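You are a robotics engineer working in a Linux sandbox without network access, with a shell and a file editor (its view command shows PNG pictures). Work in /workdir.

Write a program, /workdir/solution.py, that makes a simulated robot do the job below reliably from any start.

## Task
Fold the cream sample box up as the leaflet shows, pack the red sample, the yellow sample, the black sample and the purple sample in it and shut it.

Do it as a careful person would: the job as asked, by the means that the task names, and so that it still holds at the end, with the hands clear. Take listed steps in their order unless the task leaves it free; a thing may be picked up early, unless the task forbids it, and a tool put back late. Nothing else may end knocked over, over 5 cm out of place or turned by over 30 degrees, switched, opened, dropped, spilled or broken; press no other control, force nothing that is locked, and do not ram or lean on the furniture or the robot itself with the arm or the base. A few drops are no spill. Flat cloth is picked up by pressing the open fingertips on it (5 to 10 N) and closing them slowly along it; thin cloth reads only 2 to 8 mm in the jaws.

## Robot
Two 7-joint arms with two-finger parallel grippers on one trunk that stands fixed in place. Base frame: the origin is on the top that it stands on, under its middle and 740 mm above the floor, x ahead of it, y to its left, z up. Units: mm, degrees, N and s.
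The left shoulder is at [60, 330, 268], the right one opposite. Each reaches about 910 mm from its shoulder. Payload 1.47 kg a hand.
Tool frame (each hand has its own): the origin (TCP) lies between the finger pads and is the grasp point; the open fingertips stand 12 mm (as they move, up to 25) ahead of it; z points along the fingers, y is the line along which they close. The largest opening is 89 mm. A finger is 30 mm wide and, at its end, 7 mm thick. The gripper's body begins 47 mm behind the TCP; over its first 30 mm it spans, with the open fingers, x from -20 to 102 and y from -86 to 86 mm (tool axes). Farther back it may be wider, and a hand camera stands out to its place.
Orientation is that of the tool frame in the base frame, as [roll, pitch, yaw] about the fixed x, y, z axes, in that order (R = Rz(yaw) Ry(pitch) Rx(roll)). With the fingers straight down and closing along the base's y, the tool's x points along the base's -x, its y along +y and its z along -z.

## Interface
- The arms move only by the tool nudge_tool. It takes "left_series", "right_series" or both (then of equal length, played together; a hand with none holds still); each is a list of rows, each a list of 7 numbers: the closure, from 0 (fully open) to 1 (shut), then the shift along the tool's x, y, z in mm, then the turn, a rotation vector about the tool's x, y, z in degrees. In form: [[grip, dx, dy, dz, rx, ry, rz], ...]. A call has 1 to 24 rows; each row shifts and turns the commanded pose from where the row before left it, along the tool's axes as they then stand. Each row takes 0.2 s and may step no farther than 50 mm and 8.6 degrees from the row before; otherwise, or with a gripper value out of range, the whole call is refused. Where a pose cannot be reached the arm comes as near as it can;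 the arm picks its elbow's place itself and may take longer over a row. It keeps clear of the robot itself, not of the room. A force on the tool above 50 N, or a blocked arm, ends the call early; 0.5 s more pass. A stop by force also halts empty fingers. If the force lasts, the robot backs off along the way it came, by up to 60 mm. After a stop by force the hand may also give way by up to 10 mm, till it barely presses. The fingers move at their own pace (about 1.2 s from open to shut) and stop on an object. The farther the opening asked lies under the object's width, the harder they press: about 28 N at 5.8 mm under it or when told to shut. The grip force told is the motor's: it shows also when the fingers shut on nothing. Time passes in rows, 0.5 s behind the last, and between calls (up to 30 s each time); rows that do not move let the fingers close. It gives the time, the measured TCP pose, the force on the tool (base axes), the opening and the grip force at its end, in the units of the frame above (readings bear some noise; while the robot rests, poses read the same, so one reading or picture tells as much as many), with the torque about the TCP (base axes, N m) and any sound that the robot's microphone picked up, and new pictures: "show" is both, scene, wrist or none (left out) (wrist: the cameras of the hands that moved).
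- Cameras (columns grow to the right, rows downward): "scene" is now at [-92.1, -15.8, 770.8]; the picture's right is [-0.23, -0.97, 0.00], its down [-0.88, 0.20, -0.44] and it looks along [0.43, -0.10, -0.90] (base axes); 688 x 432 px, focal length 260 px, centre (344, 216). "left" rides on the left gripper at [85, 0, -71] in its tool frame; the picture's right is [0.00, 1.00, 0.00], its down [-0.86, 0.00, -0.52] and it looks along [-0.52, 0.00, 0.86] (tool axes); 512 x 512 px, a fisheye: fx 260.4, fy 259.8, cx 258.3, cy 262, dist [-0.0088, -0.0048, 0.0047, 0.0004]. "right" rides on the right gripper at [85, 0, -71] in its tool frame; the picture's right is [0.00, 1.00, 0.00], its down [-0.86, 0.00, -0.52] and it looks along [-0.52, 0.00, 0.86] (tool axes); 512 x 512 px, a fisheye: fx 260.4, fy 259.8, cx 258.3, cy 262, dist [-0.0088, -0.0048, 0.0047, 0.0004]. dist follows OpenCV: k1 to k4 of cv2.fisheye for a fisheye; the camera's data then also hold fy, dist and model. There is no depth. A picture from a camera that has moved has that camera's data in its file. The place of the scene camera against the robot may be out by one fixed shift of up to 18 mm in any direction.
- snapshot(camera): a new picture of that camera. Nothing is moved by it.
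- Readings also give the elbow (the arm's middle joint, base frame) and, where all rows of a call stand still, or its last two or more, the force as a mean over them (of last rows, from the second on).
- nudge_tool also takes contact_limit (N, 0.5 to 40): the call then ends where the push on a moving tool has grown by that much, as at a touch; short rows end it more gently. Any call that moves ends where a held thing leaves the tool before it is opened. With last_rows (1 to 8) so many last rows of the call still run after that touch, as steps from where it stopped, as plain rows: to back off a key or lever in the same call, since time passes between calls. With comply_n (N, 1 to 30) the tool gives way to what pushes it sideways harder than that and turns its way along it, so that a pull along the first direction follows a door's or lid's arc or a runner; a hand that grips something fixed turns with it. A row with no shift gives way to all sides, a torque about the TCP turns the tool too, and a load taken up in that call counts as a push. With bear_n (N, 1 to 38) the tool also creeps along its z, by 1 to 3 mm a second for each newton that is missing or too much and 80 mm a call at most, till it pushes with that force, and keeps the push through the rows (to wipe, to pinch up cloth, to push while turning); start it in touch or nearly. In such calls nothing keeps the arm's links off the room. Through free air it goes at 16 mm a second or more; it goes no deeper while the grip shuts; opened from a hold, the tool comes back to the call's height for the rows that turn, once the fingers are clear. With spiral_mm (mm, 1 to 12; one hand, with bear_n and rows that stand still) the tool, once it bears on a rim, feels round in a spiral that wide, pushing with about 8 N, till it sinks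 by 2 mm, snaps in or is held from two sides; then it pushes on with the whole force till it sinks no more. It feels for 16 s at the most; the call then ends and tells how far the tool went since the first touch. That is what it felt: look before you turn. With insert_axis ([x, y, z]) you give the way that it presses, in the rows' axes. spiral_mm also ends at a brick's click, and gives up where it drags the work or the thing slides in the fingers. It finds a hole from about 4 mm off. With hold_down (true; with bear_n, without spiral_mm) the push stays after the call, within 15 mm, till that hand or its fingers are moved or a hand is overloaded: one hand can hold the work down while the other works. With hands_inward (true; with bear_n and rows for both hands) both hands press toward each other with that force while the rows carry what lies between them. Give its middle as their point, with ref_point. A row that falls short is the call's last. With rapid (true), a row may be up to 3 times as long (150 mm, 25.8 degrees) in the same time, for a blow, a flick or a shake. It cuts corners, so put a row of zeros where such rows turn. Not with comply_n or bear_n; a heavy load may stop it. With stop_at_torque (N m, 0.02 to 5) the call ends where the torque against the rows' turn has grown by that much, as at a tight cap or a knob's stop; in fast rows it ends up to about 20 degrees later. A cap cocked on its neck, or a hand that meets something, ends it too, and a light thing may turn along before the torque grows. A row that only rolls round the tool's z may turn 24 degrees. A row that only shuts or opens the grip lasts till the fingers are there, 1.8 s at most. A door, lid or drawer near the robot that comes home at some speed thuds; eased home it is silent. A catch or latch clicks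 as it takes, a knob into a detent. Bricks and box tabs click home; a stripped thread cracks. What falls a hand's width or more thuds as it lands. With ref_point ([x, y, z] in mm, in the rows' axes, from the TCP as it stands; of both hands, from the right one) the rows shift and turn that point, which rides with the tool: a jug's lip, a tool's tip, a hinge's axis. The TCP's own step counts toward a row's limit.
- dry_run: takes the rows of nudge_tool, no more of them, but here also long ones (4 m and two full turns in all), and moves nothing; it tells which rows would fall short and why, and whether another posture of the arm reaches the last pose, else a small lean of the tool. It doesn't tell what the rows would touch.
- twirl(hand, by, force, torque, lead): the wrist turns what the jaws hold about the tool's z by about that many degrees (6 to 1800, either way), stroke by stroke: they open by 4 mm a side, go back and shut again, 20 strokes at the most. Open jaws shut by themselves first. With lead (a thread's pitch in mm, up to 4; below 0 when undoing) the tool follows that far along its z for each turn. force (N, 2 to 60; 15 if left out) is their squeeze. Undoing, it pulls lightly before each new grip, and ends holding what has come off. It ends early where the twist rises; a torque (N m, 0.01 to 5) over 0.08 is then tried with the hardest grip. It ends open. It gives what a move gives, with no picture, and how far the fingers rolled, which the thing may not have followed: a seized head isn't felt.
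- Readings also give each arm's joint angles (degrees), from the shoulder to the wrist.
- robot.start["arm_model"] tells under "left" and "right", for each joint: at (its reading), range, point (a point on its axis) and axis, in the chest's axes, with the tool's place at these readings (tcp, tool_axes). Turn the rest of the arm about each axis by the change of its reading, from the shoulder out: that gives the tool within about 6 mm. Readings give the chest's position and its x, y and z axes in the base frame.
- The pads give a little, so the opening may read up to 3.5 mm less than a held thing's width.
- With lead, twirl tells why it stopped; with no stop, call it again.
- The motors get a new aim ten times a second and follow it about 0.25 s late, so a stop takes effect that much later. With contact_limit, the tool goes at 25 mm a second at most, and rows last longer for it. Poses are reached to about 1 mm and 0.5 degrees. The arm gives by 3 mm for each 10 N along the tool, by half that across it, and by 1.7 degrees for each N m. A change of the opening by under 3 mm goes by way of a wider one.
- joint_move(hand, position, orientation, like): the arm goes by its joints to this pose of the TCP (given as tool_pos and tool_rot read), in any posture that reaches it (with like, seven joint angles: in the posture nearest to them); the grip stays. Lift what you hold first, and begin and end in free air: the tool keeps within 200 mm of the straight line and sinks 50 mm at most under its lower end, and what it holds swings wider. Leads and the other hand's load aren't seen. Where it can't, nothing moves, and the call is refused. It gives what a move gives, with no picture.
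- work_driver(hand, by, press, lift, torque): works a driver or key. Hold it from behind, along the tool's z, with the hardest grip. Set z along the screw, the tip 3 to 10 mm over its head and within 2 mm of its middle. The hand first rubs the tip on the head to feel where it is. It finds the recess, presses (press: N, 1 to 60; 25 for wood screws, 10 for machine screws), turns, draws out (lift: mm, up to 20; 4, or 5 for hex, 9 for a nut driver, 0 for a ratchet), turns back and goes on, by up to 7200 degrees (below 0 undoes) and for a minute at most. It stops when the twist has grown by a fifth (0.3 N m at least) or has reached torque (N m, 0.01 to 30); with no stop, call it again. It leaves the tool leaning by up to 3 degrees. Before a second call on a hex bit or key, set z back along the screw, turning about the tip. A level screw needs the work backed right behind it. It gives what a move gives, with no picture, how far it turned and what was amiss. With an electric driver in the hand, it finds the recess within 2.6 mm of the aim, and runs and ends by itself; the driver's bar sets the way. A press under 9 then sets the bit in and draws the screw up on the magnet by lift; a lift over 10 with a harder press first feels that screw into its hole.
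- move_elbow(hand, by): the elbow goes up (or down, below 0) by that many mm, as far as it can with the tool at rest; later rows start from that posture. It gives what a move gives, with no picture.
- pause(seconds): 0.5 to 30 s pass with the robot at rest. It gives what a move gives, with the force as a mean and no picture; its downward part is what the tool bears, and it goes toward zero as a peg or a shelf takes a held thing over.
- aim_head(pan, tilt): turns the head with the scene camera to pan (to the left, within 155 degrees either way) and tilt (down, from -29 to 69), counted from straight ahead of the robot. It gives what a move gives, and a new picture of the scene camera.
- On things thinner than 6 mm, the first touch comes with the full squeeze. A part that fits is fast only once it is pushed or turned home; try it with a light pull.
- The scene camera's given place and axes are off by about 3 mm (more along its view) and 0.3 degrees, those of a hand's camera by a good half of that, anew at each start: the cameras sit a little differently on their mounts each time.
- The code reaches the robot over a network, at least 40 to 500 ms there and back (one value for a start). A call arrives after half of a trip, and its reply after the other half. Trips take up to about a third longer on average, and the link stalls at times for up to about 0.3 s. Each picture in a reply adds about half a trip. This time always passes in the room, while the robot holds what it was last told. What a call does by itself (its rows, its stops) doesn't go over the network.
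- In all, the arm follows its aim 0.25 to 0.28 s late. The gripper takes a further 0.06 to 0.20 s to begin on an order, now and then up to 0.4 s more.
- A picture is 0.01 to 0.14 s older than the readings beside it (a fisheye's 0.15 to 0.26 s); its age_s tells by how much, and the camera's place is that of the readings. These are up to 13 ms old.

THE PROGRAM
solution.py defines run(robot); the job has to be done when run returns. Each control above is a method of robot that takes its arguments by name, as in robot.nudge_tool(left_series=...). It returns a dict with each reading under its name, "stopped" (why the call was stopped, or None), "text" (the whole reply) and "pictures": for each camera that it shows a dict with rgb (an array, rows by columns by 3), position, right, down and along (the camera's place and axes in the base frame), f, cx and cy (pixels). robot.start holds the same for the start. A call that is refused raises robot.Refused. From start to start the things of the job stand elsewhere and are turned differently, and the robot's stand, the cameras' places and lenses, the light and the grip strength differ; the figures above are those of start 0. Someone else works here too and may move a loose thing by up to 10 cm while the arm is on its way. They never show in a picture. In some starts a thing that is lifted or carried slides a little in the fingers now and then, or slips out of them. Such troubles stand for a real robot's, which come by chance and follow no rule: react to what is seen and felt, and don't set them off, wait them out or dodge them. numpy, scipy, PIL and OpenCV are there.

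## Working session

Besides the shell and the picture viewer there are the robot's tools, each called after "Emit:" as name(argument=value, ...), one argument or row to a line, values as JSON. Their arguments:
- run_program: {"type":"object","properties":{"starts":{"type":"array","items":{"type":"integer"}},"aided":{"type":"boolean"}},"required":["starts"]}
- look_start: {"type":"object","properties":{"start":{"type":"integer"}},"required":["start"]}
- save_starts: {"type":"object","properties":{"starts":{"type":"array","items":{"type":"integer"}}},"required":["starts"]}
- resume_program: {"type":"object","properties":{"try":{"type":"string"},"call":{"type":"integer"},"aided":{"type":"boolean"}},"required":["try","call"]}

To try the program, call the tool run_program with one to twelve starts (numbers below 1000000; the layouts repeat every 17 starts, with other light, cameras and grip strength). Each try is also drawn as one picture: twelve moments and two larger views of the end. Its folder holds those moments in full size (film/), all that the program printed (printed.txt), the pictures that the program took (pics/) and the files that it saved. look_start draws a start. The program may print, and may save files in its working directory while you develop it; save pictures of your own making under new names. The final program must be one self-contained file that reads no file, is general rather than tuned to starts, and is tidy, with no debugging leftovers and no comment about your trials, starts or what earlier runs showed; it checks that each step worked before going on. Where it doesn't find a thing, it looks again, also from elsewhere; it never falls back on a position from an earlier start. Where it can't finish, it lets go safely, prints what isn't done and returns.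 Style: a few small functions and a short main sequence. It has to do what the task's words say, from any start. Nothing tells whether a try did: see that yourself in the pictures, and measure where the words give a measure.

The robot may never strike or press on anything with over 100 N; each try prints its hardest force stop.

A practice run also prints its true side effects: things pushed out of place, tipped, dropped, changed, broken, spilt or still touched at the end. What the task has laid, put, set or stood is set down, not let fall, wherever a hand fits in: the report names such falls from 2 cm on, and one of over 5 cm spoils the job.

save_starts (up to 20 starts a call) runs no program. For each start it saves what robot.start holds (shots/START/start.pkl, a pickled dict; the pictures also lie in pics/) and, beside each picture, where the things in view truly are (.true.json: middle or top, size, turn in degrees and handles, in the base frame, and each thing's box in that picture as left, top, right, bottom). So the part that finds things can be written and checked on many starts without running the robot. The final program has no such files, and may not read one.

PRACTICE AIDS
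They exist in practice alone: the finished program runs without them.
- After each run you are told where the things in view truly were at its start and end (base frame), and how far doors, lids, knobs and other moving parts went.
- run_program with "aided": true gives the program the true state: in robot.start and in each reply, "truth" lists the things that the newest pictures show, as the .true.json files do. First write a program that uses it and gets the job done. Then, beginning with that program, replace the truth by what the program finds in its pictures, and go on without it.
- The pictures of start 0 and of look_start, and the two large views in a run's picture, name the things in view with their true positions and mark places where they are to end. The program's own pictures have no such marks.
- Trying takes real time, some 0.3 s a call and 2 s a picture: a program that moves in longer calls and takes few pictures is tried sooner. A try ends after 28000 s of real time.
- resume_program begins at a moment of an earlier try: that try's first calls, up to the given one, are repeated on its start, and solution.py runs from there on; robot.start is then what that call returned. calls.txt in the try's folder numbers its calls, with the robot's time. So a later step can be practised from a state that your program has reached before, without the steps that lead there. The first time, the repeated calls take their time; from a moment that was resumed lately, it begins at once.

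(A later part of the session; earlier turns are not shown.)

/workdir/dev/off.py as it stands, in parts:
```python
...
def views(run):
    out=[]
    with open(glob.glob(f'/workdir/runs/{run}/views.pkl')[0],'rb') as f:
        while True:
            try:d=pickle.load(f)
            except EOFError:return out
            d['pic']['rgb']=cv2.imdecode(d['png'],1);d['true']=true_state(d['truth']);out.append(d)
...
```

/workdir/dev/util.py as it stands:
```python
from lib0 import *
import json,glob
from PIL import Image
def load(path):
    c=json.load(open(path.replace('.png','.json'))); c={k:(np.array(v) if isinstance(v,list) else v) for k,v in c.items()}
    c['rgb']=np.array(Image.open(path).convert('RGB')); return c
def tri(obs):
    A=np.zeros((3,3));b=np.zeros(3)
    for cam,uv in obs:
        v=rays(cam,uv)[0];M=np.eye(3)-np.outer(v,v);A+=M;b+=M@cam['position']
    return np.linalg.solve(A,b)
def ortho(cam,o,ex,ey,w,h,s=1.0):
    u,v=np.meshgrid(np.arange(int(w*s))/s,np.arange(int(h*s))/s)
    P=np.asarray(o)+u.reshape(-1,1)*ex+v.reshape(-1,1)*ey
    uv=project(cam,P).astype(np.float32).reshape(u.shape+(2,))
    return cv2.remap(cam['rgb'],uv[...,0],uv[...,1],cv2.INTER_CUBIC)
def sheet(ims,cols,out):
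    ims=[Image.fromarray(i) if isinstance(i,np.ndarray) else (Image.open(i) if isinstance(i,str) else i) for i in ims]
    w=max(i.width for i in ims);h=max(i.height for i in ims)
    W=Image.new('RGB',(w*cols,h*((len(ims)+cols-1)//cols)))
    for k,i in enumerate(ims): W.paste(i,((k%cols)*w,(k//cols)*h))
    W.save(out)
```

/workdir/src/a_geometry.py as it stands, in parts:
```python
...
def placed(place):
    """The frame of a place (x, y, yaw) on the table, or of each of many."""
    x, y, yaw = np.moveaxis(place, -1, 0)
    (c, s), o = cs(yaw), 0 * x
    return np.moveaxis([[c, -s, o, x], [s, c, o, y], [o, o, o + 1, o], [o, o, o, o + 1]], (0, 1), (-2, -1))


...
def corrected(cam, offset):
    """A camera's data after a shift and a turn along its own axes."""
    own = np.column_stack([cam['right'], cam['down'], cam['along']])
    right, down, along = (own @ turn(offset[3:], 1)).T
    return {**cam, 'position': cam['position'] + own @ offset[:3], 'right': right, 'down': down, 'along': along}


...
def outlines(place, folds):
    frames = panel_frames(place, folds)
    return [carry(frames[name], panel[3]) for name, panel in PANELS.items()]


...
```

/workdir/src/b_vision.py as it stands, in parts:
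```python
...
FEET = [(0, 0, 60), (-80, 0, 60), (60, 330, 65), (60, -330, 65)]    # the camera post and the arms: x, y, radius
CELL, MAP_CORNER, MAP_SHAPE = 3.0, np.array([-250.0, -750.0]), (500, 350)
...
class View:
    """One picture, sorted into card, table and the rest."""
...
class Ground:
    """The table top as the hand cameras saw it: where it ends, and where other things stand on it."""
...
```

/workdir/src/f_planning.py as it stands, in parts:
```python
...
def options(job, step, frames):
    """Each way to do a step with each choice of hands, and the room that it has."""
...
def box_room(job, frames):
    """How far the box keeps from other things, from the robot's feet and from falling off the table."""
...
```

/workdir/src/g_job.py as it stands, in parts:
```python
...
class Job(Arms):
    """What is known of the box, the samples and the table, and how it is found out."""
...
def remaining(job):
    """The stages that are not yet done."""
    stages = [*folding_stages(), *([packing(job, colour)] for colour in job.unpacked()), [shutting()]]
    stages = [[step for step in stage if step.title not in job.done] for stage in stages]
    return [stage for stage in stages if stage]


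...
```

```bash
cd /workdir; cat src/b_vision.py; ls runs/084_start2 runs/084_start2/film
```

```text
# ---------------------------------------------------------------- seeing

CARD_TINT = np.array([0.215, -0.05])    # log(R/G), log(B/G) of the card less those of the table
MOUNT_DOUBT = {'scene': [10, 10, 10, 0.3, 0.3, 0.3], 'left': [2, 2, 3, 0.2, 0.2, 0.2], 'right': [2, 2, 3, 0.2, 0.2, 0.2]}
FEET = [(0, 0, 60), (-80, 0, 60), (60, 330, 65), (60, -330, 65)]    # the camera post and the arms: x, y, radius
CELL, MAP_CORNER, MAP_SHAPE = 3.0, np.array([-250.0, -750.0]), (500, 350)
MAP_POINTS = np.pad(MAP_CORNER + CELL * np.indices(MAP_SHAPE)[::-1].reshape(2, -1).T, ((0, 0), (0, 1)))
Fit = namedtuple('Fit', 'place folds offsets support')


def sample(image, pixels):
    pixels = pixels.astype(np.float32)
    return cv2.remap(image, pixels[..., 0], pixels[..., 1], cv2.INTER_LINEAR)


def table_tint(tint, usable):
    """The table's tint in a picture: the common green that has the card's tint beside it."""
    counts, edges, _ = np.histogram2d(*tint[usable].T, bins=np.arange(-0.6, 0.4, 0.01))
    counts = cv2.GaussianBlur(counts, (0, 0), 1)
    beside = np.roll(counts, tuple(-np.round(CARD_TINT / 0.01).astype(int)), (0, 1))
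    return edges[list(np.unravel_index(np.argmax(counts * (beside + 1)), counts.shape))] + 0.005


class View:
    """One picture, sorted into card, table and the rest."""

    def __init__(self, name, cam, table=None):
        self.name, self.cam, self.eye = name, cam, np.asarray(cam['position'], float)
        rgb = cam['rgb'].astype(np.float32)
        logs = np.log(cv2.GaussianBlur(rgb, (0, 0), 0.9) + 1)
        light = logs[..., 1]
        tint, usable = logs[..., [0, 2]] - logs[..., [1]], (light > 2.6) & (rgb.max(2) < 253)
        self.table_tint = table_tint(tint, usable) if table is None else table
        self.tint = tint - self.table_tint.astype(np.float32)
        self.grey = cv2.GaussianBlur(rgb[..., 0] - 0.7 * float(np.exp(self.table_tint[0])) * rgb[..., 1], (0, 0), 0.7)
        table = usable & (np.linalg.norm(self.tint, axis=2) < 0.06)
        self.light = light - (np.median(light[table]) if table.any() else 4.4)
        card = usable & (np.linalg.norm((self.tint - CARD_TINT + [0, 0.025]) / [0.065, 0.085], axis=2) < 1) & (self.light > -0.7)
        self.card, self.table = card.astype(np.float32), table.astype(np.float32)
        self.map_pixels = project(cam, MAP_POINTS).reshape(*MAP_SHAPE, 2)
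        self.evidence = sample(self.card - self.table, self.map_pixels)

    def stencil(self, shapes, corner, size):
        """The shapes as this picture would show them on the table: 1 within, -1 close around."""
        within = np.zeros((size, size), np.uint8)
        for shape in shapes:
            cells = (shadow(self.eye, shape) - corner) / CELL
            cv2.fillConvexPoly(within, np.round(16 * np.clip(cells, -999, 999)).astype(np.int32), 1, shift=4)
        return 2 * within.astype(np.float32) - cv2.dilate(within, np.ones((13, 13), np.uint8))

    def matches(self, place, folds, reach):
        """How well the box fits when shifted from the place by each number of cells within reach."""
        half, pad = 120, 120 + reach
        col, row = np.round((place[:2] - MAP_CORNER) / CELL).astype(int)
        stencil = self.stencil(outlines(place, folds), MAP_CORNER + CELL * np.array([col - half, row - half]), 2 * half + 1)
        window = cv2.getRectSubPix(self.evidence, (2 * pad + 1,) * 2, (float(col), float(row)))
        return cv2.matchTemplate(window, stencil, cv2.TM_CCORR)

    def rim(self, frames):
        """Per panel, the rim marks of its near face that have no card behind or before them."""
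        shapes = [shadow(self.eye, carry(frames[name], p[3])).astype(np.float32) for name, p in PANELS.items()]
        found = {}
        for name, (points, tangents) in RIMS.items():
            m = frames[name]
            facing = unit(self.eye - carry(m, points.mean(0))) @ m[:3, 2]
            if abs(facing) < 0.2:
                continue
            points = points + 1.5 * np.sign(facing) * Z
            beyond = shadow(self.eye, carry(m, points + np.cross(tangents, Z) * 5 / abs(facing)))
            free = np.ones(len(points), bool)
            for shape in shapes:
                to, edge = beyond[:, None] - shape, np.roll(shape, -1, 0) - shape
                side = edge[:, 0] * to[..., 1] - edge[:, 1] * to[..., 0]
                free &= (side.min(1) < 0) & (side.max(1) > 0)
            found[name] = points[free], tangents[free]
        return found

    def edges(self, pixels, normals, reach):
        """How far along each normal the card ends, or nan where no such edge shows."""
        steps = np.arange(-reach - 6, reach + 6.1, 0.5)
        lines = pixels[:, None] + normals[:, None] * steps[:, None]
        grey, card, light = (sample(image, lines) for image in (self.grey, self.card, self.light))
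        at = lambda a, k: a[:, 12 + k:len(steps) - 12 + k]
        drop = (at(grey, -2) - at(grey, 2)) / (at(grey, -6) + 5)
        gate = (at(card, -6) > 0.5) & (at(card, 10) < 0.5) & (at(light, 10) > -0.75) & (drop > 0.1)
        best = np.argmax(drop * gate * np.exp(-(at(steps[None], 0) / (1.5 * reach)) ** 2), 1)
        rows, k = np.arange(len(best)), np.clip(best, 1, drop.shape[1] - 2)
        a, b, c = drop[rows, k - 1], drop[rows, k], drop[rows, k + 1]
        fine = np.clip((a - c) / np.minimum(2 * (a - 2 * b + c), -1e-6), -1, 1)
        return np.where(gate[rows, best], steps[12 + k] + 0.5 * fine, np.nan)


def search_box(views, place, folds, reach, turns):
    """The best fit and rough place of the box within reach (mm) and these turns; of near equals, the expected one."""
    cells = int(reach / CELL)
    best = (1.1 * sum(view.matches(place, folds, 0)[0, 0] for view in views), tuple(place))
    for by in turns:
        trial = place + by * Z
        scores = sum(view.matches(trial, folds, cells) for view in views)
        row, col = np.unravel_index(np.argmax(scores), scores.shape)
        best = max(best, (scores.max(), tuple(trial + CELL * np.array([col - cells, row - cells, 0]))))
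    return np.array(best[1])


def edge_misses(view, states, reach):
    """How far (px) the seen edges lie from those of the first state, and how far the other states move these."""
    rim = view.rim(states[0][0])

    def pixels(frames, offsets, ahead=0, out=0):
        marks = [carry(frames[name], p + ahead * t + out * np.cross(t, Z)) for name, (p, t) in rim.items()]
        return project(corrected(view.cam, offsets.get(view.name, np.zeros(6))), np.vstack(marks))

    here = pixels(*states[0])
    normals = (pixels(*states[0], ahead=1) - here)[:, ::-1] * [1, -1]
    normals *= np.sign(((pixels(*states[0], out=1) - here) * normals).sum(1))[:, None]
    normals /= np.linalg.norm(normals, axis=1)[:, None] + 1e-9
    rows = np.column_stack([view.edges(here, normals, reach)]
                           + [((pixels(*state) - here) * normals).sum(1) for state in states[1:]])
    return rows[np.isfinite(rows[:, 0])]


def fit_box(views, place, folds, reaches=(10, 6, 3, 2, 2), mounts=()):
    """Refines the place, the bent creases and the named cameras' offsets on the card's edges.

    The edges are sought within fewer and fewer pixels. Support counts the marks that end on an edge."""
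    guess = np.concatenate([place, list(folds.values()), np.zeros(6 * len(mounts))])
    creases = [4 if name not in FRONT else 1 if folds['front wall'] > 80 else 12 for name in folds]
    doubt = np.concatenate([reaches[0] ** 1.5 * np.array([1, 1, 0.4]), creases, *(MOUNT_DOUBT[name] for name in mounts)])

    def parts(s):
        return s[:3], dict(zip(folds, s[3:])), dict(zip(mounts, s[3 + len(folds):].reshape(-1, 6)))

    state = guess
    for reach in reaches:
        trials = [parts(state + step) for step in np.vstack([0 * state, 0.1 * np.eye(len(state))])]
        states = [(panel_frames(p, f), offsets) for p, f, offsets in trials]
        rows = np.vstack([edge_misses(view, states, reach) for view in views])
        misses, slopes, step = rows[:, 0], 10 * rows[:, 1:], 0 * state
        for _ in range(5):
            trust = 1 / (1 + ((misses - slopes @ step) / max(1.2, reach / 3)) ** 2)
            weighted = 0.3 * trust * slopes.T
            step = np.linalg.solve(weighted @ slopes + np.diag(doubt ** -2.0), weighted @ misses + (guess - state) / doubt ** 2)
        state = state + step
    return Fit(*parts(state), trust.sum())


def is_box(views, fit):
    """Whether a fit has edges to rest on, and more table than card close around it."""
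    shapes = outlines(fit.place, fit.folds)
    around = [view.evidence[view.stencil(shapes, MAP_CORNER, MAP_SHAPE[0])[:, :MAP_SHAPE[1]] < 0] for view in views]
    return fit.support > 20 and (np.hstack(around) > 0.5).sum() < 0.65 * (np.hstack(around) < -0.5).sum()


class Ground:
    """The table top as the hand cameras saw it: where it ends, and where other things stand on it."""

    def __init__(self, views, shapes):
        table = sum(cv2.morphologyEx(view.evidence, cv2.MORPH_CLOSE, np.ones((5, 5))) < -0.5 for view in views) > 0
        own = np.zeros(MAP_SHAPE, np.uint8)
        for shape in shapes:
            cv2.fillConvexPoly(own, np.round((shape[:, :2] - MAP_CORNER) / CELL).astype(np.int32), 1)
        own = ndimage.binary_dilation(own, iterations=5)
        for x, y, radius in FEET:
            own |= np.linalg.norm(MAP_POINTS - [x, y, 0], axis=1).reshape(MAP_SHAPE) < radius + 35
        free = ndimage.binary_propagation(own, mask=own | table)
        top = cv2.fillConvexPoly(np.zeros(MAP_SHAPE, np.uint8),
                                 cv2.convexHull(cv2.findNonZero(np.uint8(free & table))), 1) > 0
        things = ndimage.binary_opening(top & ~free, iterations=4)
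        self.inside = CELL * (ndimage.distance_transform_edt(top) - ndimage.distance_transform_edt(~top))
        self.clear = CELL * (ndimage.distance_transform_edt(~things) - ndimage.distance_transform_edt(things))


def at_points(plan, points):
    """The values of a map at the points."""
    cells = np.clip(np.round((points[..., :2] - MAP_CORNER) / CELL), 0, np.subtract(MAP_SHAPE[::-1], 1)).astype(int)
    return plan[cells[..., 1], cells[..., 0]]
runs/084_start2:
calls.txt
film
film.png
log.txt
pics
printed.txt
solution.py
state21.pkl
state57.pkl
views.pkl

runs/084_start2/film:
00_0s.png
01_234s.png
02_832s.png
03_1556s.png
04_2605s.png
05_3932s.png
06_5932s.png
07_7671s.png
08_9420s.png
09_10989s.png
10_13493s.png
11_15777s.png
```

```bash
cd /workdir; grep -n -A22 'BEGIN left side' runs/084_start6/log.txt | grep -v ' T ' | grep -v snapshot | cut -c1-170 | grep -E 'BEGIN|l tip' | head -30; awk '/BEGIN left side/{n++} n==3' runs/084_start6/log.txt | grep -E 'l tip|stopped' | head -12 | cut -c1-200;  awk '/BEGIN left side/{n++} n==4' runs/084_start6/log.txt | grep -E 'l tip|stopped' | head -8 | cut -c1-200; dev/lg 084_start6 'red sample' 1 | cut -c1-330
```

```text
72:===== BEGIN left side r13  [255.3   2.  122.3]
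74-    l tip[ 40.    0.1 111.2] e[10.7 -5.8 -0.1] F[0.4 0.6 0.4] g0.1/18.2 q[ 31 -29  32 161  25  36  74]
86-    l tip[41.2 -2.1 10.8] e[ 1.2 -2.1  1. ] F[-0.7  0.2  0.5] g0.1/18.1 q[ 21  -5  42 165  15   7  81]
89-    l tip[38.6 -0.4  3.1] e[-0.9 -0.4  1.9] F[ 2.9 -2.1  8.4] g0.1/17.4 q[ 16  -2  45 165   3   4  90]
92-    l tip[34.8  0.3  2.5] e[-5.5  1.1  5.2] F[17.5 -2.4 44.9] g0.1/21.7 q[ 14   0  45 165  -3   4  95]
108:===== BEGIN left side r7  [256.2  -3.5 122.2]
113-    l tip[ 39.9   0.2 111.2] e[0.2 1.3 0. ] F[-0.   0.9 -0.4] g0.1/18.1 q[ 28 -28  35 160  26  36  73]
119-    l tip[42.1 -0.7  8.8] e[ 2.1 -0.7 -1. ] F[ 0.8  0.4 -0.1] g0.1/18.0 q[ 16  -3  47 165  12   7  84]
122-    l tip[38.9 -0.5  3.1] e[-0.6 -0.5  1.9] F[ 4.1 -0.6 10.8] g0.1/18.5 q[ 11  -1  48 164  -1   5  93]
125-    l tip[36.  -0.2  2.6] e[-4.2  0.1  4.1] F[14.5 -1.  37.5] g0.1/22.1 q[ 10   0  48 164  -7   5  98]
128-    l tip[35.8 -0.1  2.7] e[-6.9  0.5  4.4] F[ 5.7  2.8 25.6] g0.1/21.2 q[ 10   0  48 164  -6   4  96]
144:===== BEGIN left side r3  [258.3  -8.2 122.1]
152-    l tip[41.1 -2.2  9.4] e[ 1.1 -2.2 -0.4] F[-0.3 -0.7  0. ] g0.1/18.0 q[ 10  -2  52 164  10   7  84]
155-    l tip[37.6 -0.7  2.7] e[-1.9 -0.6  1.5] F[ 7.4  1.5 19.6] g0.1/18.1 q[  6   1  52 163  -9   5  99]
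158-    l tip[36.3 -0.6  2.5] e[-4.1 -1.   2.4] F[12.7 -1.4 35.2] g0.1/21.7 q[  6   2  51 163 -13   5 101]
161-    l tip[36.6 -0.8  3.1] e[-5.9 -0.8  3.3] F[-2.8  2.   9.6] g0.1/18.3 q[  6   1  52 163 -10   4  99]
164-    l tip[34.8  0.   3.2] e[-7.4 -0.6  8.3] F[2.8 0.4 7.5] g0.1/18.1 q[  8   2  49 163 -15   4 103]
198:===== BEGIN left side r24  [234.2   0.9 123. ]
200-    l tip[ 40.2   0.1 110.7] e[27.5 -7.4 -0.6] F[ 0.2  0.6 -0.1] g0.1/17.9 q[ 33 -32  34 162  27  37  76]
209-    l tip[39.4  0.5  8.4] e[-0.6  0.5 -1.4] F[-0.8  0.1 -0.1] g0.1/17.6 q[ 20  -6  48 166  16   6  86]
212-    l tip[37.1  0.3  3. ] e[-2.4  0.4  1.8] F[ 4.5 -0.3 13.5] g0.1/18.2 q[ 15  -3  51 166   8   4  91]
215-    l tip[35.8  0.5  2.6] e[-4.1  0.8  3.1] F[10.6 -3.  30.4] g0.1/21.5 q[ 13  -3  52 166   6   4  93]
218-    l tip[35.7  0.5  2.7] e[-5.7  1.8  3.7] F[ 3.   2.6 19.9] g0.1/17.9 q[ 14  -3  52 167   7   3  92]
    l tip[41.1 -2.2  9.4] e[ 1.1 -2.2 -0.4] F[-0.3 -0.7  0. ] g0.1/18.0 q[ 10  -2  52 164  10   7  84]
    l tip[37.6 -0.7  2.7] e[-1.9 -0.6  1.5] F[ 7.4  1.5 19.6] g0.1/18.1 q[  6   1  52 163  -9   5  99]
    l tip[36.3 -0.6  2.5] e[-4.1 -1.   2.4] F[12.7 -1.4 35.2] g0.1/21.7 q[  6   2  51 163 -13   5 101]
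    l tip[36.6 -0.8  3.1] e[-5.9 -0.8  3.3] F[-2.8  2.   9.6] g0.1/18.3 q[  6   1  52 163 -10   4  99]
#63 nudge_tool {'l': 3} t=91.8 stopped in row 3 (left hand): the force on the tool passed its limit at 78 N (the readings are from after the stop); the commanded pose is now the measured one
    l tip[34.8  0.   3.2] e[-7.4 -0.6  8.3] F[2.8 0.4 7.5] g0.1/18.1 q[  8   2  49 163 -15   4 103]
    l tip[ 35.2  -1.5 110.3] e[ 0.3 -1.5 -0.9] F[ 0.5  0.  -0.1] g0.1/18.0 q[ 21 -29  42 158  32  35  69]
===== Setback: stopped in row 3 (left hand): the force on the tool passed its limit at 78 N (the readings are from after the 
    l tip[  0.3  -0.1 111.1] e[-38.5  -0.   -0. ] F[ 0.5  0.  -0.2] g0.1/18.0 q[ 34   5  26 126  -2  64   2]
    l tip[ 0.5  3.  35.9] e[ 0.5  3.  -0.7] F[-0.7  0.4  0.2] g0.1/18.1 q[ 35  15  25 129  -8  52   6]
    l tip[1.5 0.2 6.8] e[1.5 0.2 0.2] F[-0.5  0.5 -1.2] g0.1/17.9 q[ 36  19  24 130 -10  48   8]
    l tip[37.4 23.1  6.2] e[-0.4  0.2 -0.4] F[-2.4 -1.3  5.2] g0.1/21.8 q[ 36  13  26 138  -7  44   9]
    l tip[ 40.2   0.1 110.7] e[27.5 -7.4 -0.6] F[ 0.2  0.6 -0.1] g0.1/17.9 q[ 33 -32  34 162  27  37  76]
    l tip[39.4  0.5  8.4] e[-0.6  0.5 -1.4] F[-0.8  0.1 -0.1] g0.1/17.6 q[ 20  -6  48 166  16   6  86]
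    l tip[37.1  0.3  3. ] e[-2.4  0.4  1.8] F[ 4.5 -0.3 13.5] g0.1/18.2 q[ 15  -3  51 166   8   4  91]
    l tip[35.8  0.5  2.6] e[-4.1  0.8  3.1] F[10.6 -3.  30.4] g0.1/21.5 q[ 13  -3  52 166   6   4  93]
    l tip[35.7  0.5  2.7] e[-5.7  1.8  3.7] F[ 3.   2.6 19.9] g0.1/17.9 q[ 14  -3  52 167   7   3  92]
    l tip[35.5  0.5  2.5] e[-5.7  1.   4.6] F[12.3 -1.9 37.1] g0.1/22.6 q[ 13  -3  52 166   5   4  93]
    l tip[35.4  0.5  2.6] e[-7.5  1.5  4.6] F[ 3.6  1.  26.3] g0.1/21.8 q[ 14  -3  52 167   6   3  93]
    l tip[40.2  0.9  2.6] e[-7.6  1.6  4.6] F[ 4.   0.5 26.9] g0.1/22.5 q[ 14  -3  52 167   6   3  92]

===== BEGIN red sample r62 red sample [290.4 112.4 232.9]
#394 joint_move {'hand': 'left', l tip[-276. 3.6 300.1] e[-245.8 21.1 188.8] F[1. -0.6 1.1] g0.1/22.5 T Lbe=92 Lw=92 Rbe=93 Rfe=90 Rs=91 Rw=90 bw=43 f=60 wt=87 [291. 112.7 -127. ]
#395 joint_move {'hand': 'right', r tip[-35. 26.5 212.5] e[-115.1 -101.8 56.2] F[0.4 -0.2 0.4] g26.6/0.0 T Ls=92 iw=92 [290.9 112.6 -127. ]
#396 {'r': 1} t=623.1 r tip[-35. 26.4 212.5] e[0. 0.1 -0.1] F[-0.3 -0.4 -0.2] g62.6/0.1 T  LOOK ['r'] moved 1.0 err [-0.4 -0. -0.2] | Lbe=90 Lfe=90 Ls=88 Lw=90 Rbe=90 Rfe=90 Rs=88 Rw=90 bw=42 f=58 fw=89 iw=93 wt=87
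#398 joint_move {'hand': 'right', r tip[-165.9 36.3 213.3] e[-131.8 10.2 0.6] F[-0.5 -0.1 0.2] g62.6/0.0 T Lfe=90
#399 {'r': 5} t=627.6 r tip[-164.8 36.6 98.1] e[0.8 0.9 0.5] F[0. 0.3 -0.2] g62.6/0.0 T fw=89 [290.9 112.8 -127.2] SAMPLE red 3.0 [419. 219. 8.] ([417.0, 221.0, 18.0], 0)
#401 {'r': 3} t=629.2 r tip[-162.4 38. 42.1] e[0.9 0.6 0.6] F[0.1 -0. -0.1] g62.6/0.1 T 
#402 {'r': 3} t=630.4 r tip[-163.5 36.7 11. ] e[-0.3 -0.8 -0.5] F[0.2 -0.6 0.4] g62.6/0.0 T 
#403 {'r': 1} t=631.9 r tip[-163.9 36.2 13.1] e[-0.6 -1.2 1.6] F[-0.5 -0.2 2.4] g36.1/1.1 T 
#404 {'r': 8, 'contact_limit': 4} t=633.1 stopped in row 3 (right hand): the force on the tool changed by as much as was asked; th r tip[-163.3 36.8 13.1] e[0.6 0.6 16. ] F[-0.4 -1.1 1.3] g36.1/0.3 T 
#405 {'r': 1} t=634.3 r tip[-162.4 38.1 13.1] e[0.9 1.3 0. ] F[-0.8 0.1 0.1] g56.7/0.0 T 
#406 {'r': 8} t=636.5 r tip[-161.5 38.9 213.2] e[0.9 0.8 0.5] F[-0.1 0.8 -0.3] g56.7/0.0 T [290.9 112.6 -127. ]
===== #393 r62 red sample
===== Setback: the sample is not between the fingers
===== t=636.5 real=988 Lbe=92 Lfe=90 Ls=92 Lw=92 bw=43 f=60 iw=92 wt=87
```

```bash
cd /workdir; awk '/BEGIN black sample/{n++} n==1' runs/084_start8/log.txt | tail -42 | cut -c1-260 | grep -v ' T '; dev/lg 084_start15 'front wall' 1 | tail -12 | cut -c1-400
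```

```text
    r tip[-34.8 -23.3  87.9] e[0.3 0.6 0.2] F[-0.1  0.4  0.4] g56.3/0.0 q[ 48   4  16 133  -2  43 -26]
#454 snapshot {'camera': 'right'} t=769.4 
   SAMPLE black 2.4 [257.  66.   3.] ([257.0, 63.0, 13.0], 0)
#455 nudge_tool {'r': 5} t=771.4 
    r tip[-34.3 -23.  211. ] e[ 0.5  0.3 -0.2] F[-0.2 -0.1 -0.9] g56.3/0.1 q[ 47  -6  16 123   2  63 -29]
===== #437 r41 black sample
===== BEGIN purple sample r69 purple sample [222.2  39.2 180.7]
#456 joint_move {'hand': 'right', 'position': [187.0, 56.0, 236.0], 'like': [12.0, -10.0, 55.0, 140.0, 0.0, 55.0, -24.0], 'orientation': [180.0, -20.0, 91.0]} t=772.8 
    r tip[ 35.4 -25.1 212.8] e[70.2 -1.9  1.6] F[-0.1  0.1 -0.3] g56.3/0.1 q[ 40 -28  27 145  30  46 -43]
#457 nudge_tool {'r': 1} t=774.0 
    r tip[ 35.4 -25.3 212.8] e[0.4 0.4 0.2] F[1.1 0.3 0.6] g62.2/0.1 q[ 40 -28  27 145  30  46 -43]
#458 snapshot {'camera': 'right'} t=774.0 
   LOOK ['r'] moved 2.4 err [ 0.9 -1.4 -0.2] | Lbe=90 Lfe=90 Ls=88 Lw=90 Rbe=90 Rfe=90 Rs=88 Rw=90 bw=42 f=58 fw=89 iw=93 wt=87
#458 joint_move {'hand': 'right', 'position': [188.0, 216.0, 236.0], 'like': [61.0, -10.0, 19.0, 140.0, 0.0, 55.0, 19.0], 'orientation': [180.0, -20.0, 61.0]} REFUSED it found no way there; nothing moved
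===== #455 r69 purple sample
===== Setback: it found no way there; nothing moved
===== BEGIN purple sample r68 purple sample [220.3  40.7 180.8]
#459 joint_move {'hand': 'right', 'position': [185.0, 58.0, 236.0], 'like': [12.0, -10.0, 55.0, 140.0, 0.0, 55.0, -24.0], 'orientation': [180.0, -20.0, 91.0]} t=775.5 
    r tip[ 34.8 -25.8 212.9] e[ 1.7 -1.5  0.3] F[0.7 0.6 0. ] g62.2/0.0 q[ 40 -28  28 145  30  45 -43]
#460 snapshot {'camera': 'right'} t=775.5 
   LOOK ['r'] moved 0.3 err [ 1.  -1.1 -0.2] | Lbe=90 Lfe=90 Ls=88 Lw=90 Rbe=90 Rfe=90 Rs=88 Rw=90 bw=42 f=58 fw=89 iw=93 wt=87
#460 joint_move {'hand': 'right', 'position': [188.0, 216.0, 236.0], 'like': [61.0, -10.0, 19.0, 140.0, 0.0, 55.0, 19.0], 'orientation': [180.0, -20.0, 61.0]} REFUSED it found no way there; nothing moved
===== #458 r68 purple sample
===== Setback: it found no way there; nothing moved
===== BEGIN purple sample r68 purple sample [220.2  40.4 180.8]
#461 snapshot {'camera': 'right'} t=775.5 
   LOOK ['r'] moved 0.1 err [ 0.9 -1.1 -0.1] | Lbe=90 Lfe=90 Ls=88 Lw=90 Rbe=90 Rfe=90 Rs=88 Rw=90 bw=42 f=58 fw=89 iw=93 wt=87
#461 joint_move {'hand': 'right', 'position': [188.0, 216.0, 236.0], 'like': [61.0, -10.0, 19.0, 140.0, 0.0, 55.0, 19.0], 'orientation': [180.0, -20.0, 61.0]} REFUSED it found no way there; nothing moved
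===== #460 r68 purple sample
===== Setback: it found no way there; nothing moved
===== BEGIN purple sample r68 purple sample [220.3  40.4 180.9]
#462 snapshot {'camera': 'right'} t=775.5 
   LOOK ['r'] moved 0.1 err [ 0.8 -1.1 -0.2] | Lbe=90 Lfe=90 Ls=88 Lw=90 Rbe=90 Rfe=90 Rs=88 Rw=90 bw=42 f=58 fw=89 iw=93 wt=87
#462 joint_move {'hand': 'right', 'position': [188.0, 216.0, 236.0], 'like': [61.0, -10.0, 19.0, 140.0, 0.0, 55.0, 19.0], 'orientation': [180.0, -20.0, 61.0]} REFUSED it found no way there; nothing moved
===== #461 r68 purple sample
===== Setback: it found no way there; nothing moved
===== t=775.5 real=1248 Lfe=90 Rbe=92 Rfe=90 Rs=91 Rw=92 f=58 fw=89 iw=95 wt=84
#147 {'r': 12} t=256.5 l tip[1. 41.5 8.4] e[-6.8 1.7 9.8] F[-1.1 2.3 26.9] g0.0/22.1 r tip[-59.8 -64.8 70.2] e[0.2 -0.6 0.7] F[-1.1 -1.5 0.6] g48.6/0.1 T fw=87 iw=14 wt=37
#148 {'r': 13} t=260.3 l tip[1. 41.6 8.4] e[-6.8 1.7 9.8] F[-1. 2.7 26.6] g0.0/21.9 r tip[-59.3 -54.3 21.1] e[0.7 0.8 1.5] F[-0.2 1.7 4.8] g27.6/1.1 T Rfe=91 Rs=90 fw=90 iw=44 wt=98 [302. 1. 100.1]
#149 {'r': 12} t=264.0 l tip[1.3 40.9 8.5] e[-6.5 1. 10. ] F[-1.1 1.4 26.1] g0.0/22.0 r tip[-59.1 -60.1 9.9] e[0.9 3. 1.3] F[-0.2 6.7 8.1] g18.9/22.3 T Rfe=90 fw=88 iw=85 wt=81 [302.6 2. 100.5]
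#150 {'r': 1} t=264.9 l tip[1. 41.6 8.5] e[-6.5 1. 10. ] F[0.3 0.5 26.4] g0.0/22.3 r tip[-59.3 -59.6 9.9] e[1. 2.8 1.3] F[-0.2 5.9 7.5] g18.2/21.3 T fw=89 iw=86 wt=80 [302.8 2. 100.6]
#151 {'l': 8} t=267.1 l tip[67.6 -59.5 65.9] e[-0.4 0.5 -0.8] F[0.4 0.1 -0.4] g0.0/22.5 r tip[-59.7 -62.1 9.8] e[0.6 0.3 1.2] F[0.6 1.2 5.5] g17.3/18.2 T iw=91 wt=78 [304.8 2. 100.5]
#152 {'r': 1} t=268.9 stopped in row 1 (right hand): the held thing left the tool; the commanded pose is now the measured one r tip[-59.8 -61.9 9.5] e[0.5 0.5 0.9] F[0.7 -0.3 -0.2] g10.2/1.4 T fw=90 iw=101 [301.6 1.4 100.5]
#153 {'l': 5} t=271.1 l tip[99. -60.7 135.5] e[0.2 -0.6 0.9] F[-0.4 -0.5 -0.9] g0.0/22.9 | heard: click, click T iw=99 wt=80 [301.2 1.2 100.7]
#154 {'r': 1} t=273.0 r tip[-59.8 -62.2 9.3] e[-0. -0.3 -0.2] F[-0.3 -0.4 0.2] g80.7/0.0 T fw=89 iw=98 wt=81 [301.6 1.6 100.5]
#155 {'r': 5} t=274.7 r tip[-59.1 -62.6 110.7] e[0.7 -0.3 0.1] F[0. 0.1 -0.5] g80.7/0.0 T  LOOK ['l', 'r'] moved 0.8 err [0.3 -0.1 0.3] | Lbe=-20 Lfe=90 Ls=88 Rbe=-20 Rfe=90 Rs=88 fw=50 iw=72 wt=30
===== #119 r26 fw=50/89 wt=30/81 iw=72/98
===== Setback: stopped in row 1 (right hand): the held thing left the tool; the commanded pose is now the measured one
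#158 {'r': 1} t=276.7 r tip[-59.5 -63.9 124.3] e[0.2 -1. 0. ] F[0.2 0.5 0.7] g80.7/0.0 T 
```

```bash
cd /workdir; cat /tmp/p1.py; cat dev/off.py; ls runs/084_start9 runs/084_start2/pics | head -40; grep -ho 'short by [0-9.]* mm' runs/08[0-3]*/log.txt runs/084_start{1,4,6,8,9,11,14,15,16}/log.txt | sort | uniq -c | sort -k4 -n | tail -20
```

```text
exec(open('/workdir/dev/off.py').read())
import builtins;print=builtins.print
class FakeRobot:
    start=pickle.load(open('/workdir/shots/0/start.pkl','rb'))
def plan(job):
    out=[]
    global slide_box
    def slide_box(job,hand,grip,path):
        job.place=path[:8 if grip.grip==1 else 999][-1];out.append(f'\n   MOVE {hand.name[0]} {len(path)} -> {job.place.round()}:')
    while stages:=remaining(job):
        try: step,way,first=make_room(job,stages)
        except Trouble as t: out.append(str(t));step=stages[0][0]
        else: out.append(f"{''.join(w[0] for w in step.title.split())}:{job.cur[0]}")
        if step.outcomes: job.folds.update(step.outcomes[0])
        job.done.add(step.title)
    return out
if __name__=='__main__':
  for name,K,true,tr in surveys(sys.argv[1] if len(sys.argv)>1 else '076*'):
    job=Job(FakeRobot);job.place=true.copy();t=time.time()
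    V=[View(k['name'],k['pic']) for k in K]
    job.ground=Ground([v for v in V if v.name!='scene'],outlines(true,{}))
    job.samples={c:sight_sample(V,c) for c in SLOTS}
    T={x['name']:x for x in tr}
    print([None if p is None else (p-T[c+' sample']['centre']).tolist() for c,p in job.samples.items()])
    job.samples={c:np.array([*T[c+' sample']['centre'][:2],8]) for c in SLOTS}
    print(name,true.round(),*plan(job),round(time.time()-t))
import sys,time,glob,pickle,os
sys.path.insert(0,'/workdir/dev');os.chdir('/tmp')
exec(''.join(open(f).read() for f in sorted(glob.glob('/workdir/src/*.py')))+open('/workdir/dev/debug.py').read())
from util import sheet
def surveys(pat='076*'):
    for f in sorted(glob.glob(f'/workdir/runs/{pat}/survey.pkl')):
        K=pickle.load(open(f,'rb'));tr=sum((k['truth'] for k in K),[]);yield f.split('/')[3],K,true_state(tr)[0],tr
import builtins;print=builtins.print
def views(run):
    out=[]
    with open(glob.glob(f'/workdir/runs/{run}/views.pkl')[0],'rb') as f:
        while True:
            try:d=pickle.load(f)
            except EOFError:return out
            d['pic']['rgb']=cv2.imdecode(d['png'],1);d['true']=true_state(d['truth']);out.append(d)
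def V(d):return View(d['name'],d['pic'],d['tint'])
def overlay(d,place=None,folds=None,mask=False):
    im=np.clip(d['pic']['rgb'].astype(float)*1.4,0,255).astype(np.uint8)
    if mask:
        v=V(d);im=im//2;im[...,0]+=(100*v.card).astype(np.uint8);im[...,1]+=(100*v.table).astype(np.uint8)
    if place is not None:
        for o in outlines(place,folds):
            p=np.vstack([np.linspace(a,b,8) for a,b in zip(o,np.roll(o,-1,0))])
            cv2.polylines(im,[np.round(np.clip(project(d['pic'],p),-3000,3000)*16).astype(np.int32)],True,(0,90,255),1,cv2.LINE_AA,4)
    cv2.putText(im,f"{d['n']} {d['name'][0]}",(5,20),0,0.6,(255,255,0),1);return im
def full_truth(D):
    f={}
    for d in D:
        f={**f,**d['true'][1]};d['tf']={k:v for k,v in f.items() if abs(v)>1.5}
    for a,b in zip(D,D[1:]):
        if b['n']==a['n']+1:a['tf']=b['tf']
    return D
runs/084_start2/pics:
000_left.json
000_left.png
000_right.json
000_right.png
000_scene.json
000_scene.png
004_scene.json
004_scene.png
006_left.json
006_left.png
009_left.json
009_left.png
011_left.json
011_left.png
014_left.json
014_left.png
018_right.json
018_right.png
020_right.json
020_right.png
023_right.json
023_right.png
025_right.json
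025_right.png
031_left.json
031_left.png
037_left.json
037_left.png
040_left.json
040_left.png
046_left.json
046_left.png
048_left.json
048_left.png
055_left.json
055_left.png
057_left.json
057_left.png
063_left.json
```

View /workdir/runs/084_start2/film/00_0s.png

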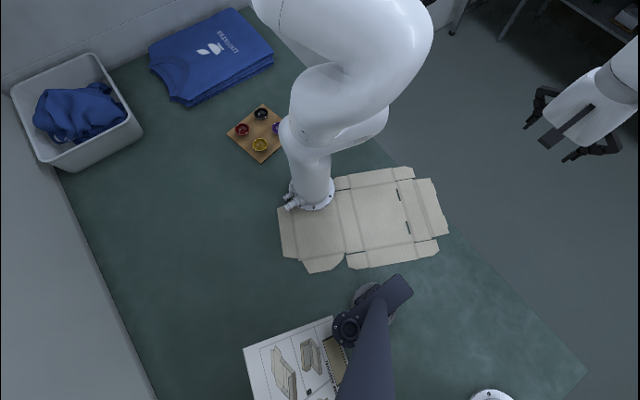

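View /workdir/runs/084_start9/film/00_0s.png

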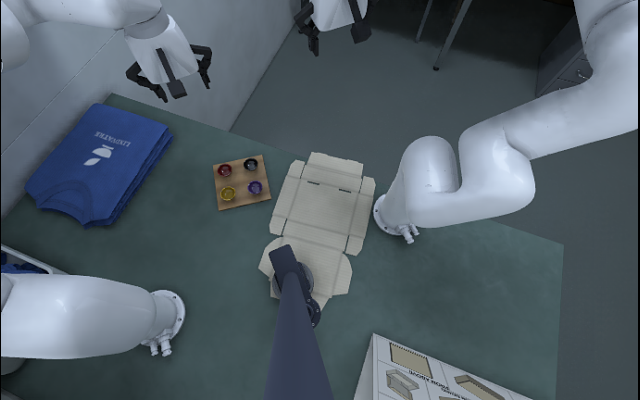

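```bash
cd /workdir; grep -h 'out of reach' runs/08[0-3]*/log.txt runs/084_start{1,4,6,8,9,11,14,15,16}/log.txt | cut -c1-200 | sort | uniq -c | head
cat > /tmp/g1.py <<'E'
exec(open('/workdir/dev/off.py').read())
ims=[]
for run in ('084_start2','084_start9'):
    f=sorted(glob.glob(f'/workdir/runs/{run}/state*.pkl'),key=lambda s:int(re.findall(r'state(\d+)',s)[0]))[0]
    S=pickle.load(open(f,'rb'));ins,clr=S['ground']
    im=np.zeros((*MAP_SHAPE,3),np.uint8);im[ins>0]=(60,120,60);im[clr<0]=(0,0,200)
    im=cv2.resize(im,None,fx=2,fy=2,interpolation=0)
    P=lambda p:np.round(2*(np.asarray(p)[...,:2]-MAP_CORNER)/CELL).astype(np.int32)
    for o in outlines(S['place'],{}):cv2.polylines(im,[P(o)],True,(255,255,255))
    for x,y,r in FEET:cv2.circle(im,tuple(map(int,P([x,y]))),int(2*r/CELL),(255,200,0))
    for c,p in S['samples'].items():cv2.circle(im,tuple(map(int,P(p))),14,(0,255,255))
    for x in range(-200,700,100):cv2.line(im,tuple(map(int,P([x,-750]))),tuple(map(int,P([x,750]))),(90,90,90))
    for y in range(-700,800,100):cv2.line(im,tuple(map(int,P([-250,y]))),tuple(map(int,P([800,y]))),(90,90,90))
    ims.append(im[:,:560].transpose(1,0,2)[::-1,::-1])
cv2.imwrite('/tmp/g1.png',np.vstack(ims))
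E
python3 /tmp/g1.py
```

```text
(no output)
```

View /tmp/g1.png

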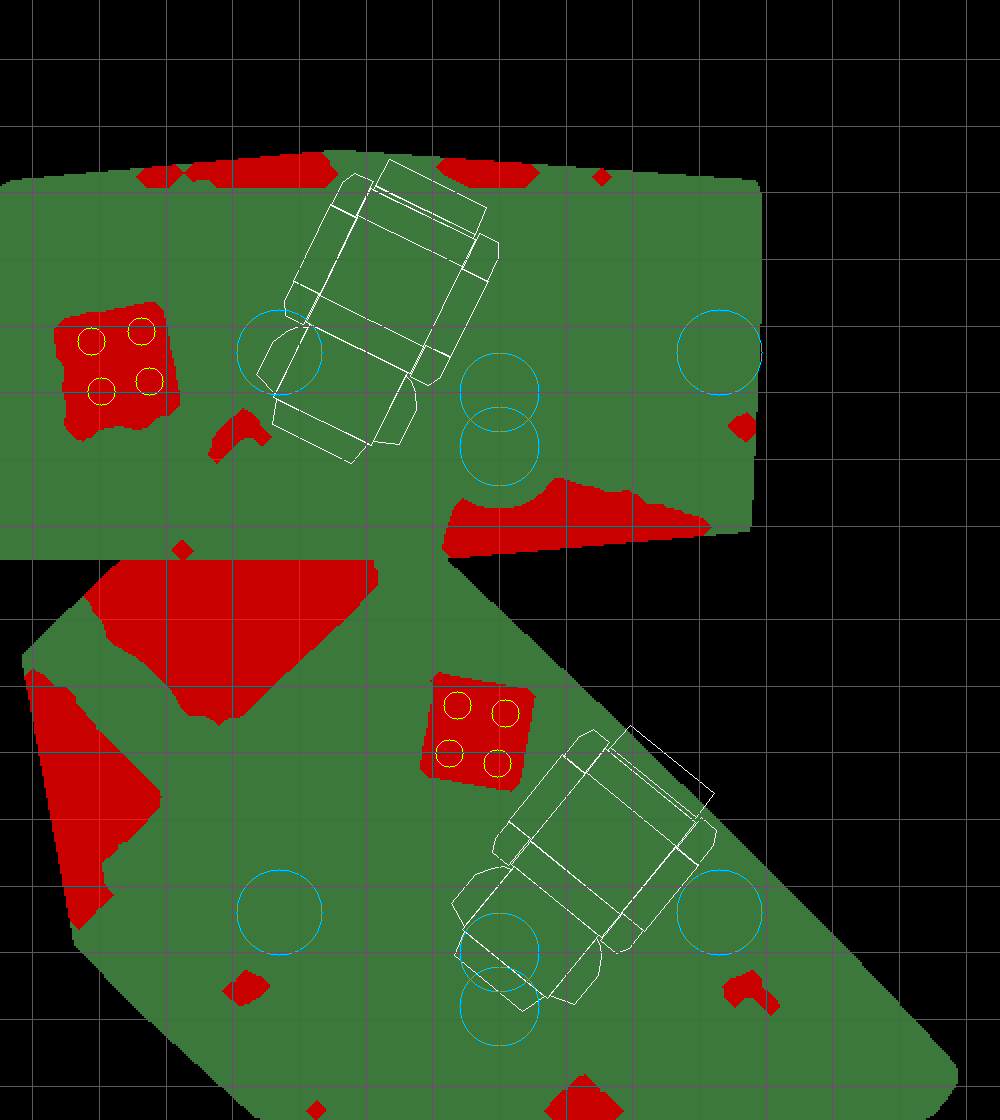

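```bash
cd /workdir; cat > /tmp/g2.py <<'E'
exec(open('/workdir/dev/off.py').read())
class FakeRobot:
    start=pickle.load(open('/workdir/shots/0/start.pkl','rb'))
def load(run,n=9):
    out=[]
    with open(f'/workdir/runs/{run}/views.pkl','rb') as f:
        for _ in range(n):
            d=pickle.load(f);d['pic']['rgb']=cv2.imdecode(d['png'],1);out.append(d)
    f=sorted(glob.glob(f'/workdir/runs/{run}/state*.pkl'),key=lambda s:int(re.findall(r'state(\d+)',s)[0]))[0]
    S=pickle.load(open(f,'rb'));job=Job(FakeRobot);job.place=S['place'];job.samples=S['samples']
    VV=[View(d['name'],corrected(d['pic'],S['offsets'][d['name']]),S['tints'][d['name']]) for d in out[1:]]
    job.ground=Ground(VV,outlines(job.place,{}));return job,VV
if __name__=='__main__':
  ims=[]
  for run in ('084_start2','084_start9'):
    job,VV=load(run)
    t=sum((cv2.morphologyEx(v.evidence, cv2.MORPH_CLOSE, np.ones((5, 5))) < -0.5).astype(int) for v in VV)
    ims.append(np.uint8(np.clip(t*60,0,255))[:,:300].T[::-1,::-1])
    st=remaining(job)
    for dy in (0,-30,30):
        print(run,'yaw',job.place[2]+dy);ys=np.arange(270,-240,-30);print('    ',*(f'{y:5d}' for y in ys))
        for x in range(330,80,-30):
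            fr=placed(np.array([(x,y,job.place[2]+dy) for y in ys],float))
            r=np.max([room for s in st[0] for room,*_ in options(job,s,fr)],axis=0);c=box_room(job,fr)
            print(f'{x:4d}',*(f'{a:4.0f}{"*" if b<-4 else " "}' for a,b in zip(np.clip(r,-99,99),c)))
  cv2.imwrite('/tmp/g1.png',cv2.resize(np.vstack(ims),None,fx=1.6,fy=1.6))
E
python3 /tmp/g2.py
```

```text
084_start2 yaw 64.0334902381091
       270   240   210   180   150   120    90    60    30     0   -30   -60   -90  -120  -150  -180  -210
 330  -69*  -73*  -70*  -67*  -63*  -58*  -51*  -44*  -36*  -28*  -28*  -28*  -31*  -42*  -50*  -53*  -52*
 300  -49*  -49*  -49*  -37*  -34*  -31*  -31*  -34*  -34*  -37*  -37*  -40*  -43*  -46*  -49*  -50*  -53*
 270  -37*  -40*  -42*  -45*  -47*  -34*  -10*   -1*   -4*   -9*  -16*  -36*  -37*  -44*  -61*  -74*  -82*
 240  -44*  -43*  -37*  -28*  -28*  -28*   -4*   21*   26*   18*    2*  -23*  -46*  -68*  -86*  -91*  -92*
 210  -62*  -64*  -61*  -53*  -39*  -26*  -15*   -1*   16*   14*  -13*  -40*  -65*  -89*  -92*  -92*  -90*
 180  -92*  -79*  -73*  -81*  -64*  -51*  -39*  -26*   -8*    3*  -25*  -53*  -80*  -96*  -83*  -83*  -93 
 150  -99*  -78*  -68*  -75*  -81   -73   -51*  -28*  -30*   -8*  -34*  -63*  -92*  -91*  -79*  -98   -99*
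 120  -99*  -86*  -73*  -68*  -73   -75   -69   -44   -35   -26   -39   -68   -88   -81*  -82*  -99*  -99*
  90  -99*  -99*  -96*  -81*  -74   -66   -67   -56   -47   -41*  -39*  -69*  -75*  -70*  -84*  -99*  -99*
084_start2 yaw 34.033490238109096
       270   240   210   180   150   120    90    60    30     0   -30   -60   -90  -120  -150  -180  -210
 330  -28*  -22*  -22*  -28*  -29*  -31*  -34*  -37*  -37*  -40*  -43*  -44*  -48*  -69*  -87*  -98*  -94*
 300  -52*  -38*  -13*    5*    2*    2*   -6*  -32*  -43*  -43   -40*  -42*  -67*  -90*  -99*  -99*  -99*
 270  -26*  -19*    0*    3*   -9*  -10*    0*   -3*  -17*  -19*  -28*  -55*  -79*  -82*  -85*  -91*  -96*
 240  -24*  -14*  -14*  -20*  -34*  -37*  -24*   -1*   10*   -7*  -37*  -49*  -52*  -67*  -91*  -91*  -86 
 210  -44*  -35*  -35*  -35*  -12*   -4*   -6*   -7*  -10*  -12*  -37*  -34*  -54*  -74*  -78*  -78   -81 
 180  -63*  -56*  -55*  -46*  -19*  -14*  -12*   -7*   -5*   -9*  -22*  -33*  -55*  -61*  -64   -74*  -99 
 150  -87*  -83*  -75*  -52*  -22   -14*  -29*  -37*  -34*  -21*   -7*  -37*  -43   -48*  -52*  -82   -99 
 120  -99*  -99*  -82*  -52*  -22*  -30   -54   -67   -57   -41   -17   -37   -62   -58   -51   -81   -99 
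  90  -99*  -99*  -76*  -47*  -18*  -41*  -71   -76   -81   -56   -38   -32   -62   -75   -60   -71   -94*
084_start2 yaw 94.0334902381091
       270   240   210   180   150   120    90    60    30     0   -30   -60   -90  -120  -150  -180  -210
 330  -46*  -46*  -36*  -34*  -33*  -40*  -40*  -37*  -34*  -37*  -45*  -46*  -40*  -40*  -40*  -40*  -31*
 300  -19*  -19*  -22*  -26*  -25*  -20*  -17*  -19*  -19*  -19   -13*  -13*  -13*   -9*   -7*   -7*   -8*
 270  -49*  -49*  -50*  -44*  -34*  -21*   -4*    8*    8*    9*   17*   11*    4*   -9*  -22*  -31*  -34*
 240  -78*  -78*  -79*  -73*  -61*  -46*  -28*   -8*   15*    4*    6*   -1*  -18*  -35*  -49*  -60*  -63 
 210  -96*  -99*  -99*  -99*  -87*  -70*  -50*  -28*   -4*  -18*   -8*  -19*  -41*  -60*  -76*  -88*  -92*
 180  -98*  -99*  -99*  -99*  -99*  -92*  -70*  -45*  -19*  -37*  -24*  -38*  -61*  -83*  -94*  -97   -99 
 150  -99*  -99*  -99*  -99*  -99   -99*  -86*  -60*  -32*  -54*  -38*  -54*  -80*  -99*  -99   -97*  -99*
 120  -99*  -99   -99   -99   -99   -99   -99   -71   -42   -67*  -55*  -66*  -94*  -99*  -99*  -99*  -99*
  90  -99*  -99*  -99   -99   -99*  -99*  -99*  -77*  -47*  -76*  -72*  -75*  -99*  -99*  -99*  -99*  -99*
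084_start9 yaw 50.72361636337884
       270   240   210   180   150   120    90    60    30     0   -30   -60   -90  -120  -150  -180  -210
 330  -25*  -28*  -32*  -18*  -19*  -50*  -61*  -67*  -65*  -64*  -58*  -53*  -42*  -10*  -19*  -31*  -40*
 300  -16*  -20*  -17*    3*  -22*  -36*  -42*  -48*  -56*  -79*  -73*  -66*  -37*  -31*  -45*  -58*  -68*
 270   -8*  -11*    5*   16*   -2*  -10*  -14*  -22*  -55*  -71*  -64*  -67*  -64*  -60*  -70*  -84*  -77*
 240  -15*  -15*  -11*   -7*    2*   18*    2*  -31*  -37*  -42*  -58*  -73*  -94*  -72*  -93*  -86*  -72 
 210  -45*  -45*  -40*  -32*  -20*   -4*    9*  -10*  -15*  -28*  -49*  -77*  -83*  -90*  -94*  -82   -78 
 180  -75*  -75*  -53*  -51*  -46*  -28*   -7*   10*    8*  -22*  -43*  -49*  -77*  -90*  -84   -82   -99 
 150  -99*  -90*  -60*  -44*  -49*  -49*  -32*  -19*  -10*   -4*  -26*  -55*  -77*  -77   -72   -97   -99 
 120  -99*  -92*  -62*  -38*  -40*  -44*  -47*  -48*  -35*  -15*  -28*  -58*  -63*  -63   -73   -99   -99 
  90  -99   -98   -81*  -58*  -38*  -54*  -75*  -68*  -58*  -43*  -26*  -55*  -68   -57   -69   -97   -99 
084_start9 yaw 20.723616363378838
       270   240   210   180   150   120    90    60    30     0   -30   -60   -90  -120  -150  -180  -210
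 330  -50*  -36*  -25*  -12*   -6*  -31*  -36*  -53*  -67*  -49*  -33*  -28*  -21*  -42*  -63*  -84*  -99*
 300  -50*  -32*  -18*   -7*   -3*    1*  -28*  -45*  -72*  -67*  -56*  -28*  -10*  -22*  -43*  -63*  -82*
 270  -41*  -28*  -15*   -2*    5*    5*  -19*  -49*  -79*  -80*  -52*  -31*  -15*  -40*  -64*  -85*  -91*
 240  -49*  -26*  -11*    2*   11*    5*  -28*  -55*  -52*  -56*  -46*  -38*  -37*  -56*  -66*  -73*  -77*
 210  -65*  -40*  -20*   -7*   -5*    0*  -29*  -41*  -46*  -31*  -31*  -40*  -40*  -47*  -55*  -61*  -73*
 180  -79*  -59*  -47*  -32*  -26*  -10*   -5*  -21*  -52*  -50*  -23*  -39*  -34*  -36*  -43*  -59*  -87 
 150  -92   -73*  -73*  -56*  -42*  -12*  -26*  -42*  -58*  -60*  -30*  -33*  -47*  -48*  -42   -63   -93 
 120  -99*  -97*  -98*  -70*  -40*  -17*  -45*  -68*  -78*  -54*  -37*  -24   -46   -69   -60   -60   -89 
  90  -99*  -99*  -91*  -63*  -34*  -23*  -49*  -71*  -89*  -77   -47   -24   -37   -66   -74   -68   -83 
084_start9 yaw 80.72361636337884
       270   240   210   180   150   120    90    60    30     0   -30   -60   -90  -120  -150  -180  -210
 330  -25*  -31*  -10*    5*  -28*  -55*  -84*  -59*  -60*  -64*  -79*  -50*  -42*  -63*  -72*  -49*  -59*
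 300  -10*   -3*    2*   -0*  -31*  -59*  -64*  -55*  -55*  -70*  -74*  -45*  -24*  -42*  -61*  -43*  -38*
 270  -34*  -33*  -28*  -20*  -21*  -31*  -36*  -40*  -43*  -49*  -55*  -40*  -51*  -62*  -67*  -52   -58*
 240  -57*  -60*  -57*  -50*  -41*  -31*  -26*  -19*  -13*  -19*  -22*  -31*  -37*  -53*  -68*  -80   -88 
 210  -87*  -90*  -86*  -80*  -68*  -52*  -38*  -33*  -26*   -7*   -8*  -32*  -55*  -76*  -94*  -99   -99 
 180  -99*  -99*  -99*  -95*  -94*  -76*  -55*  -47*  -41*  -27*  -23*  -49*  -74*  -98*  -99*  -99   -99 
 150  -99*  -98*  -96*  -99*  -99*  -97*  -74*  -61*  -57*  -45*  -34*  -62*  -90*  -99*  -99   -99   -99 
 120  -99*  -99*  -98*  -99*  -99*  -99*  -90*  -73*  -74*  -60*  -43*  -72*  -99*  -99*  -99   -99   -99 
  90  -99*  -99*  -99*  -99   -99   -99   -99*  -72*  -58*  -71*  -47*  -77*  -99*  -99*  -99   -99   -99 
```

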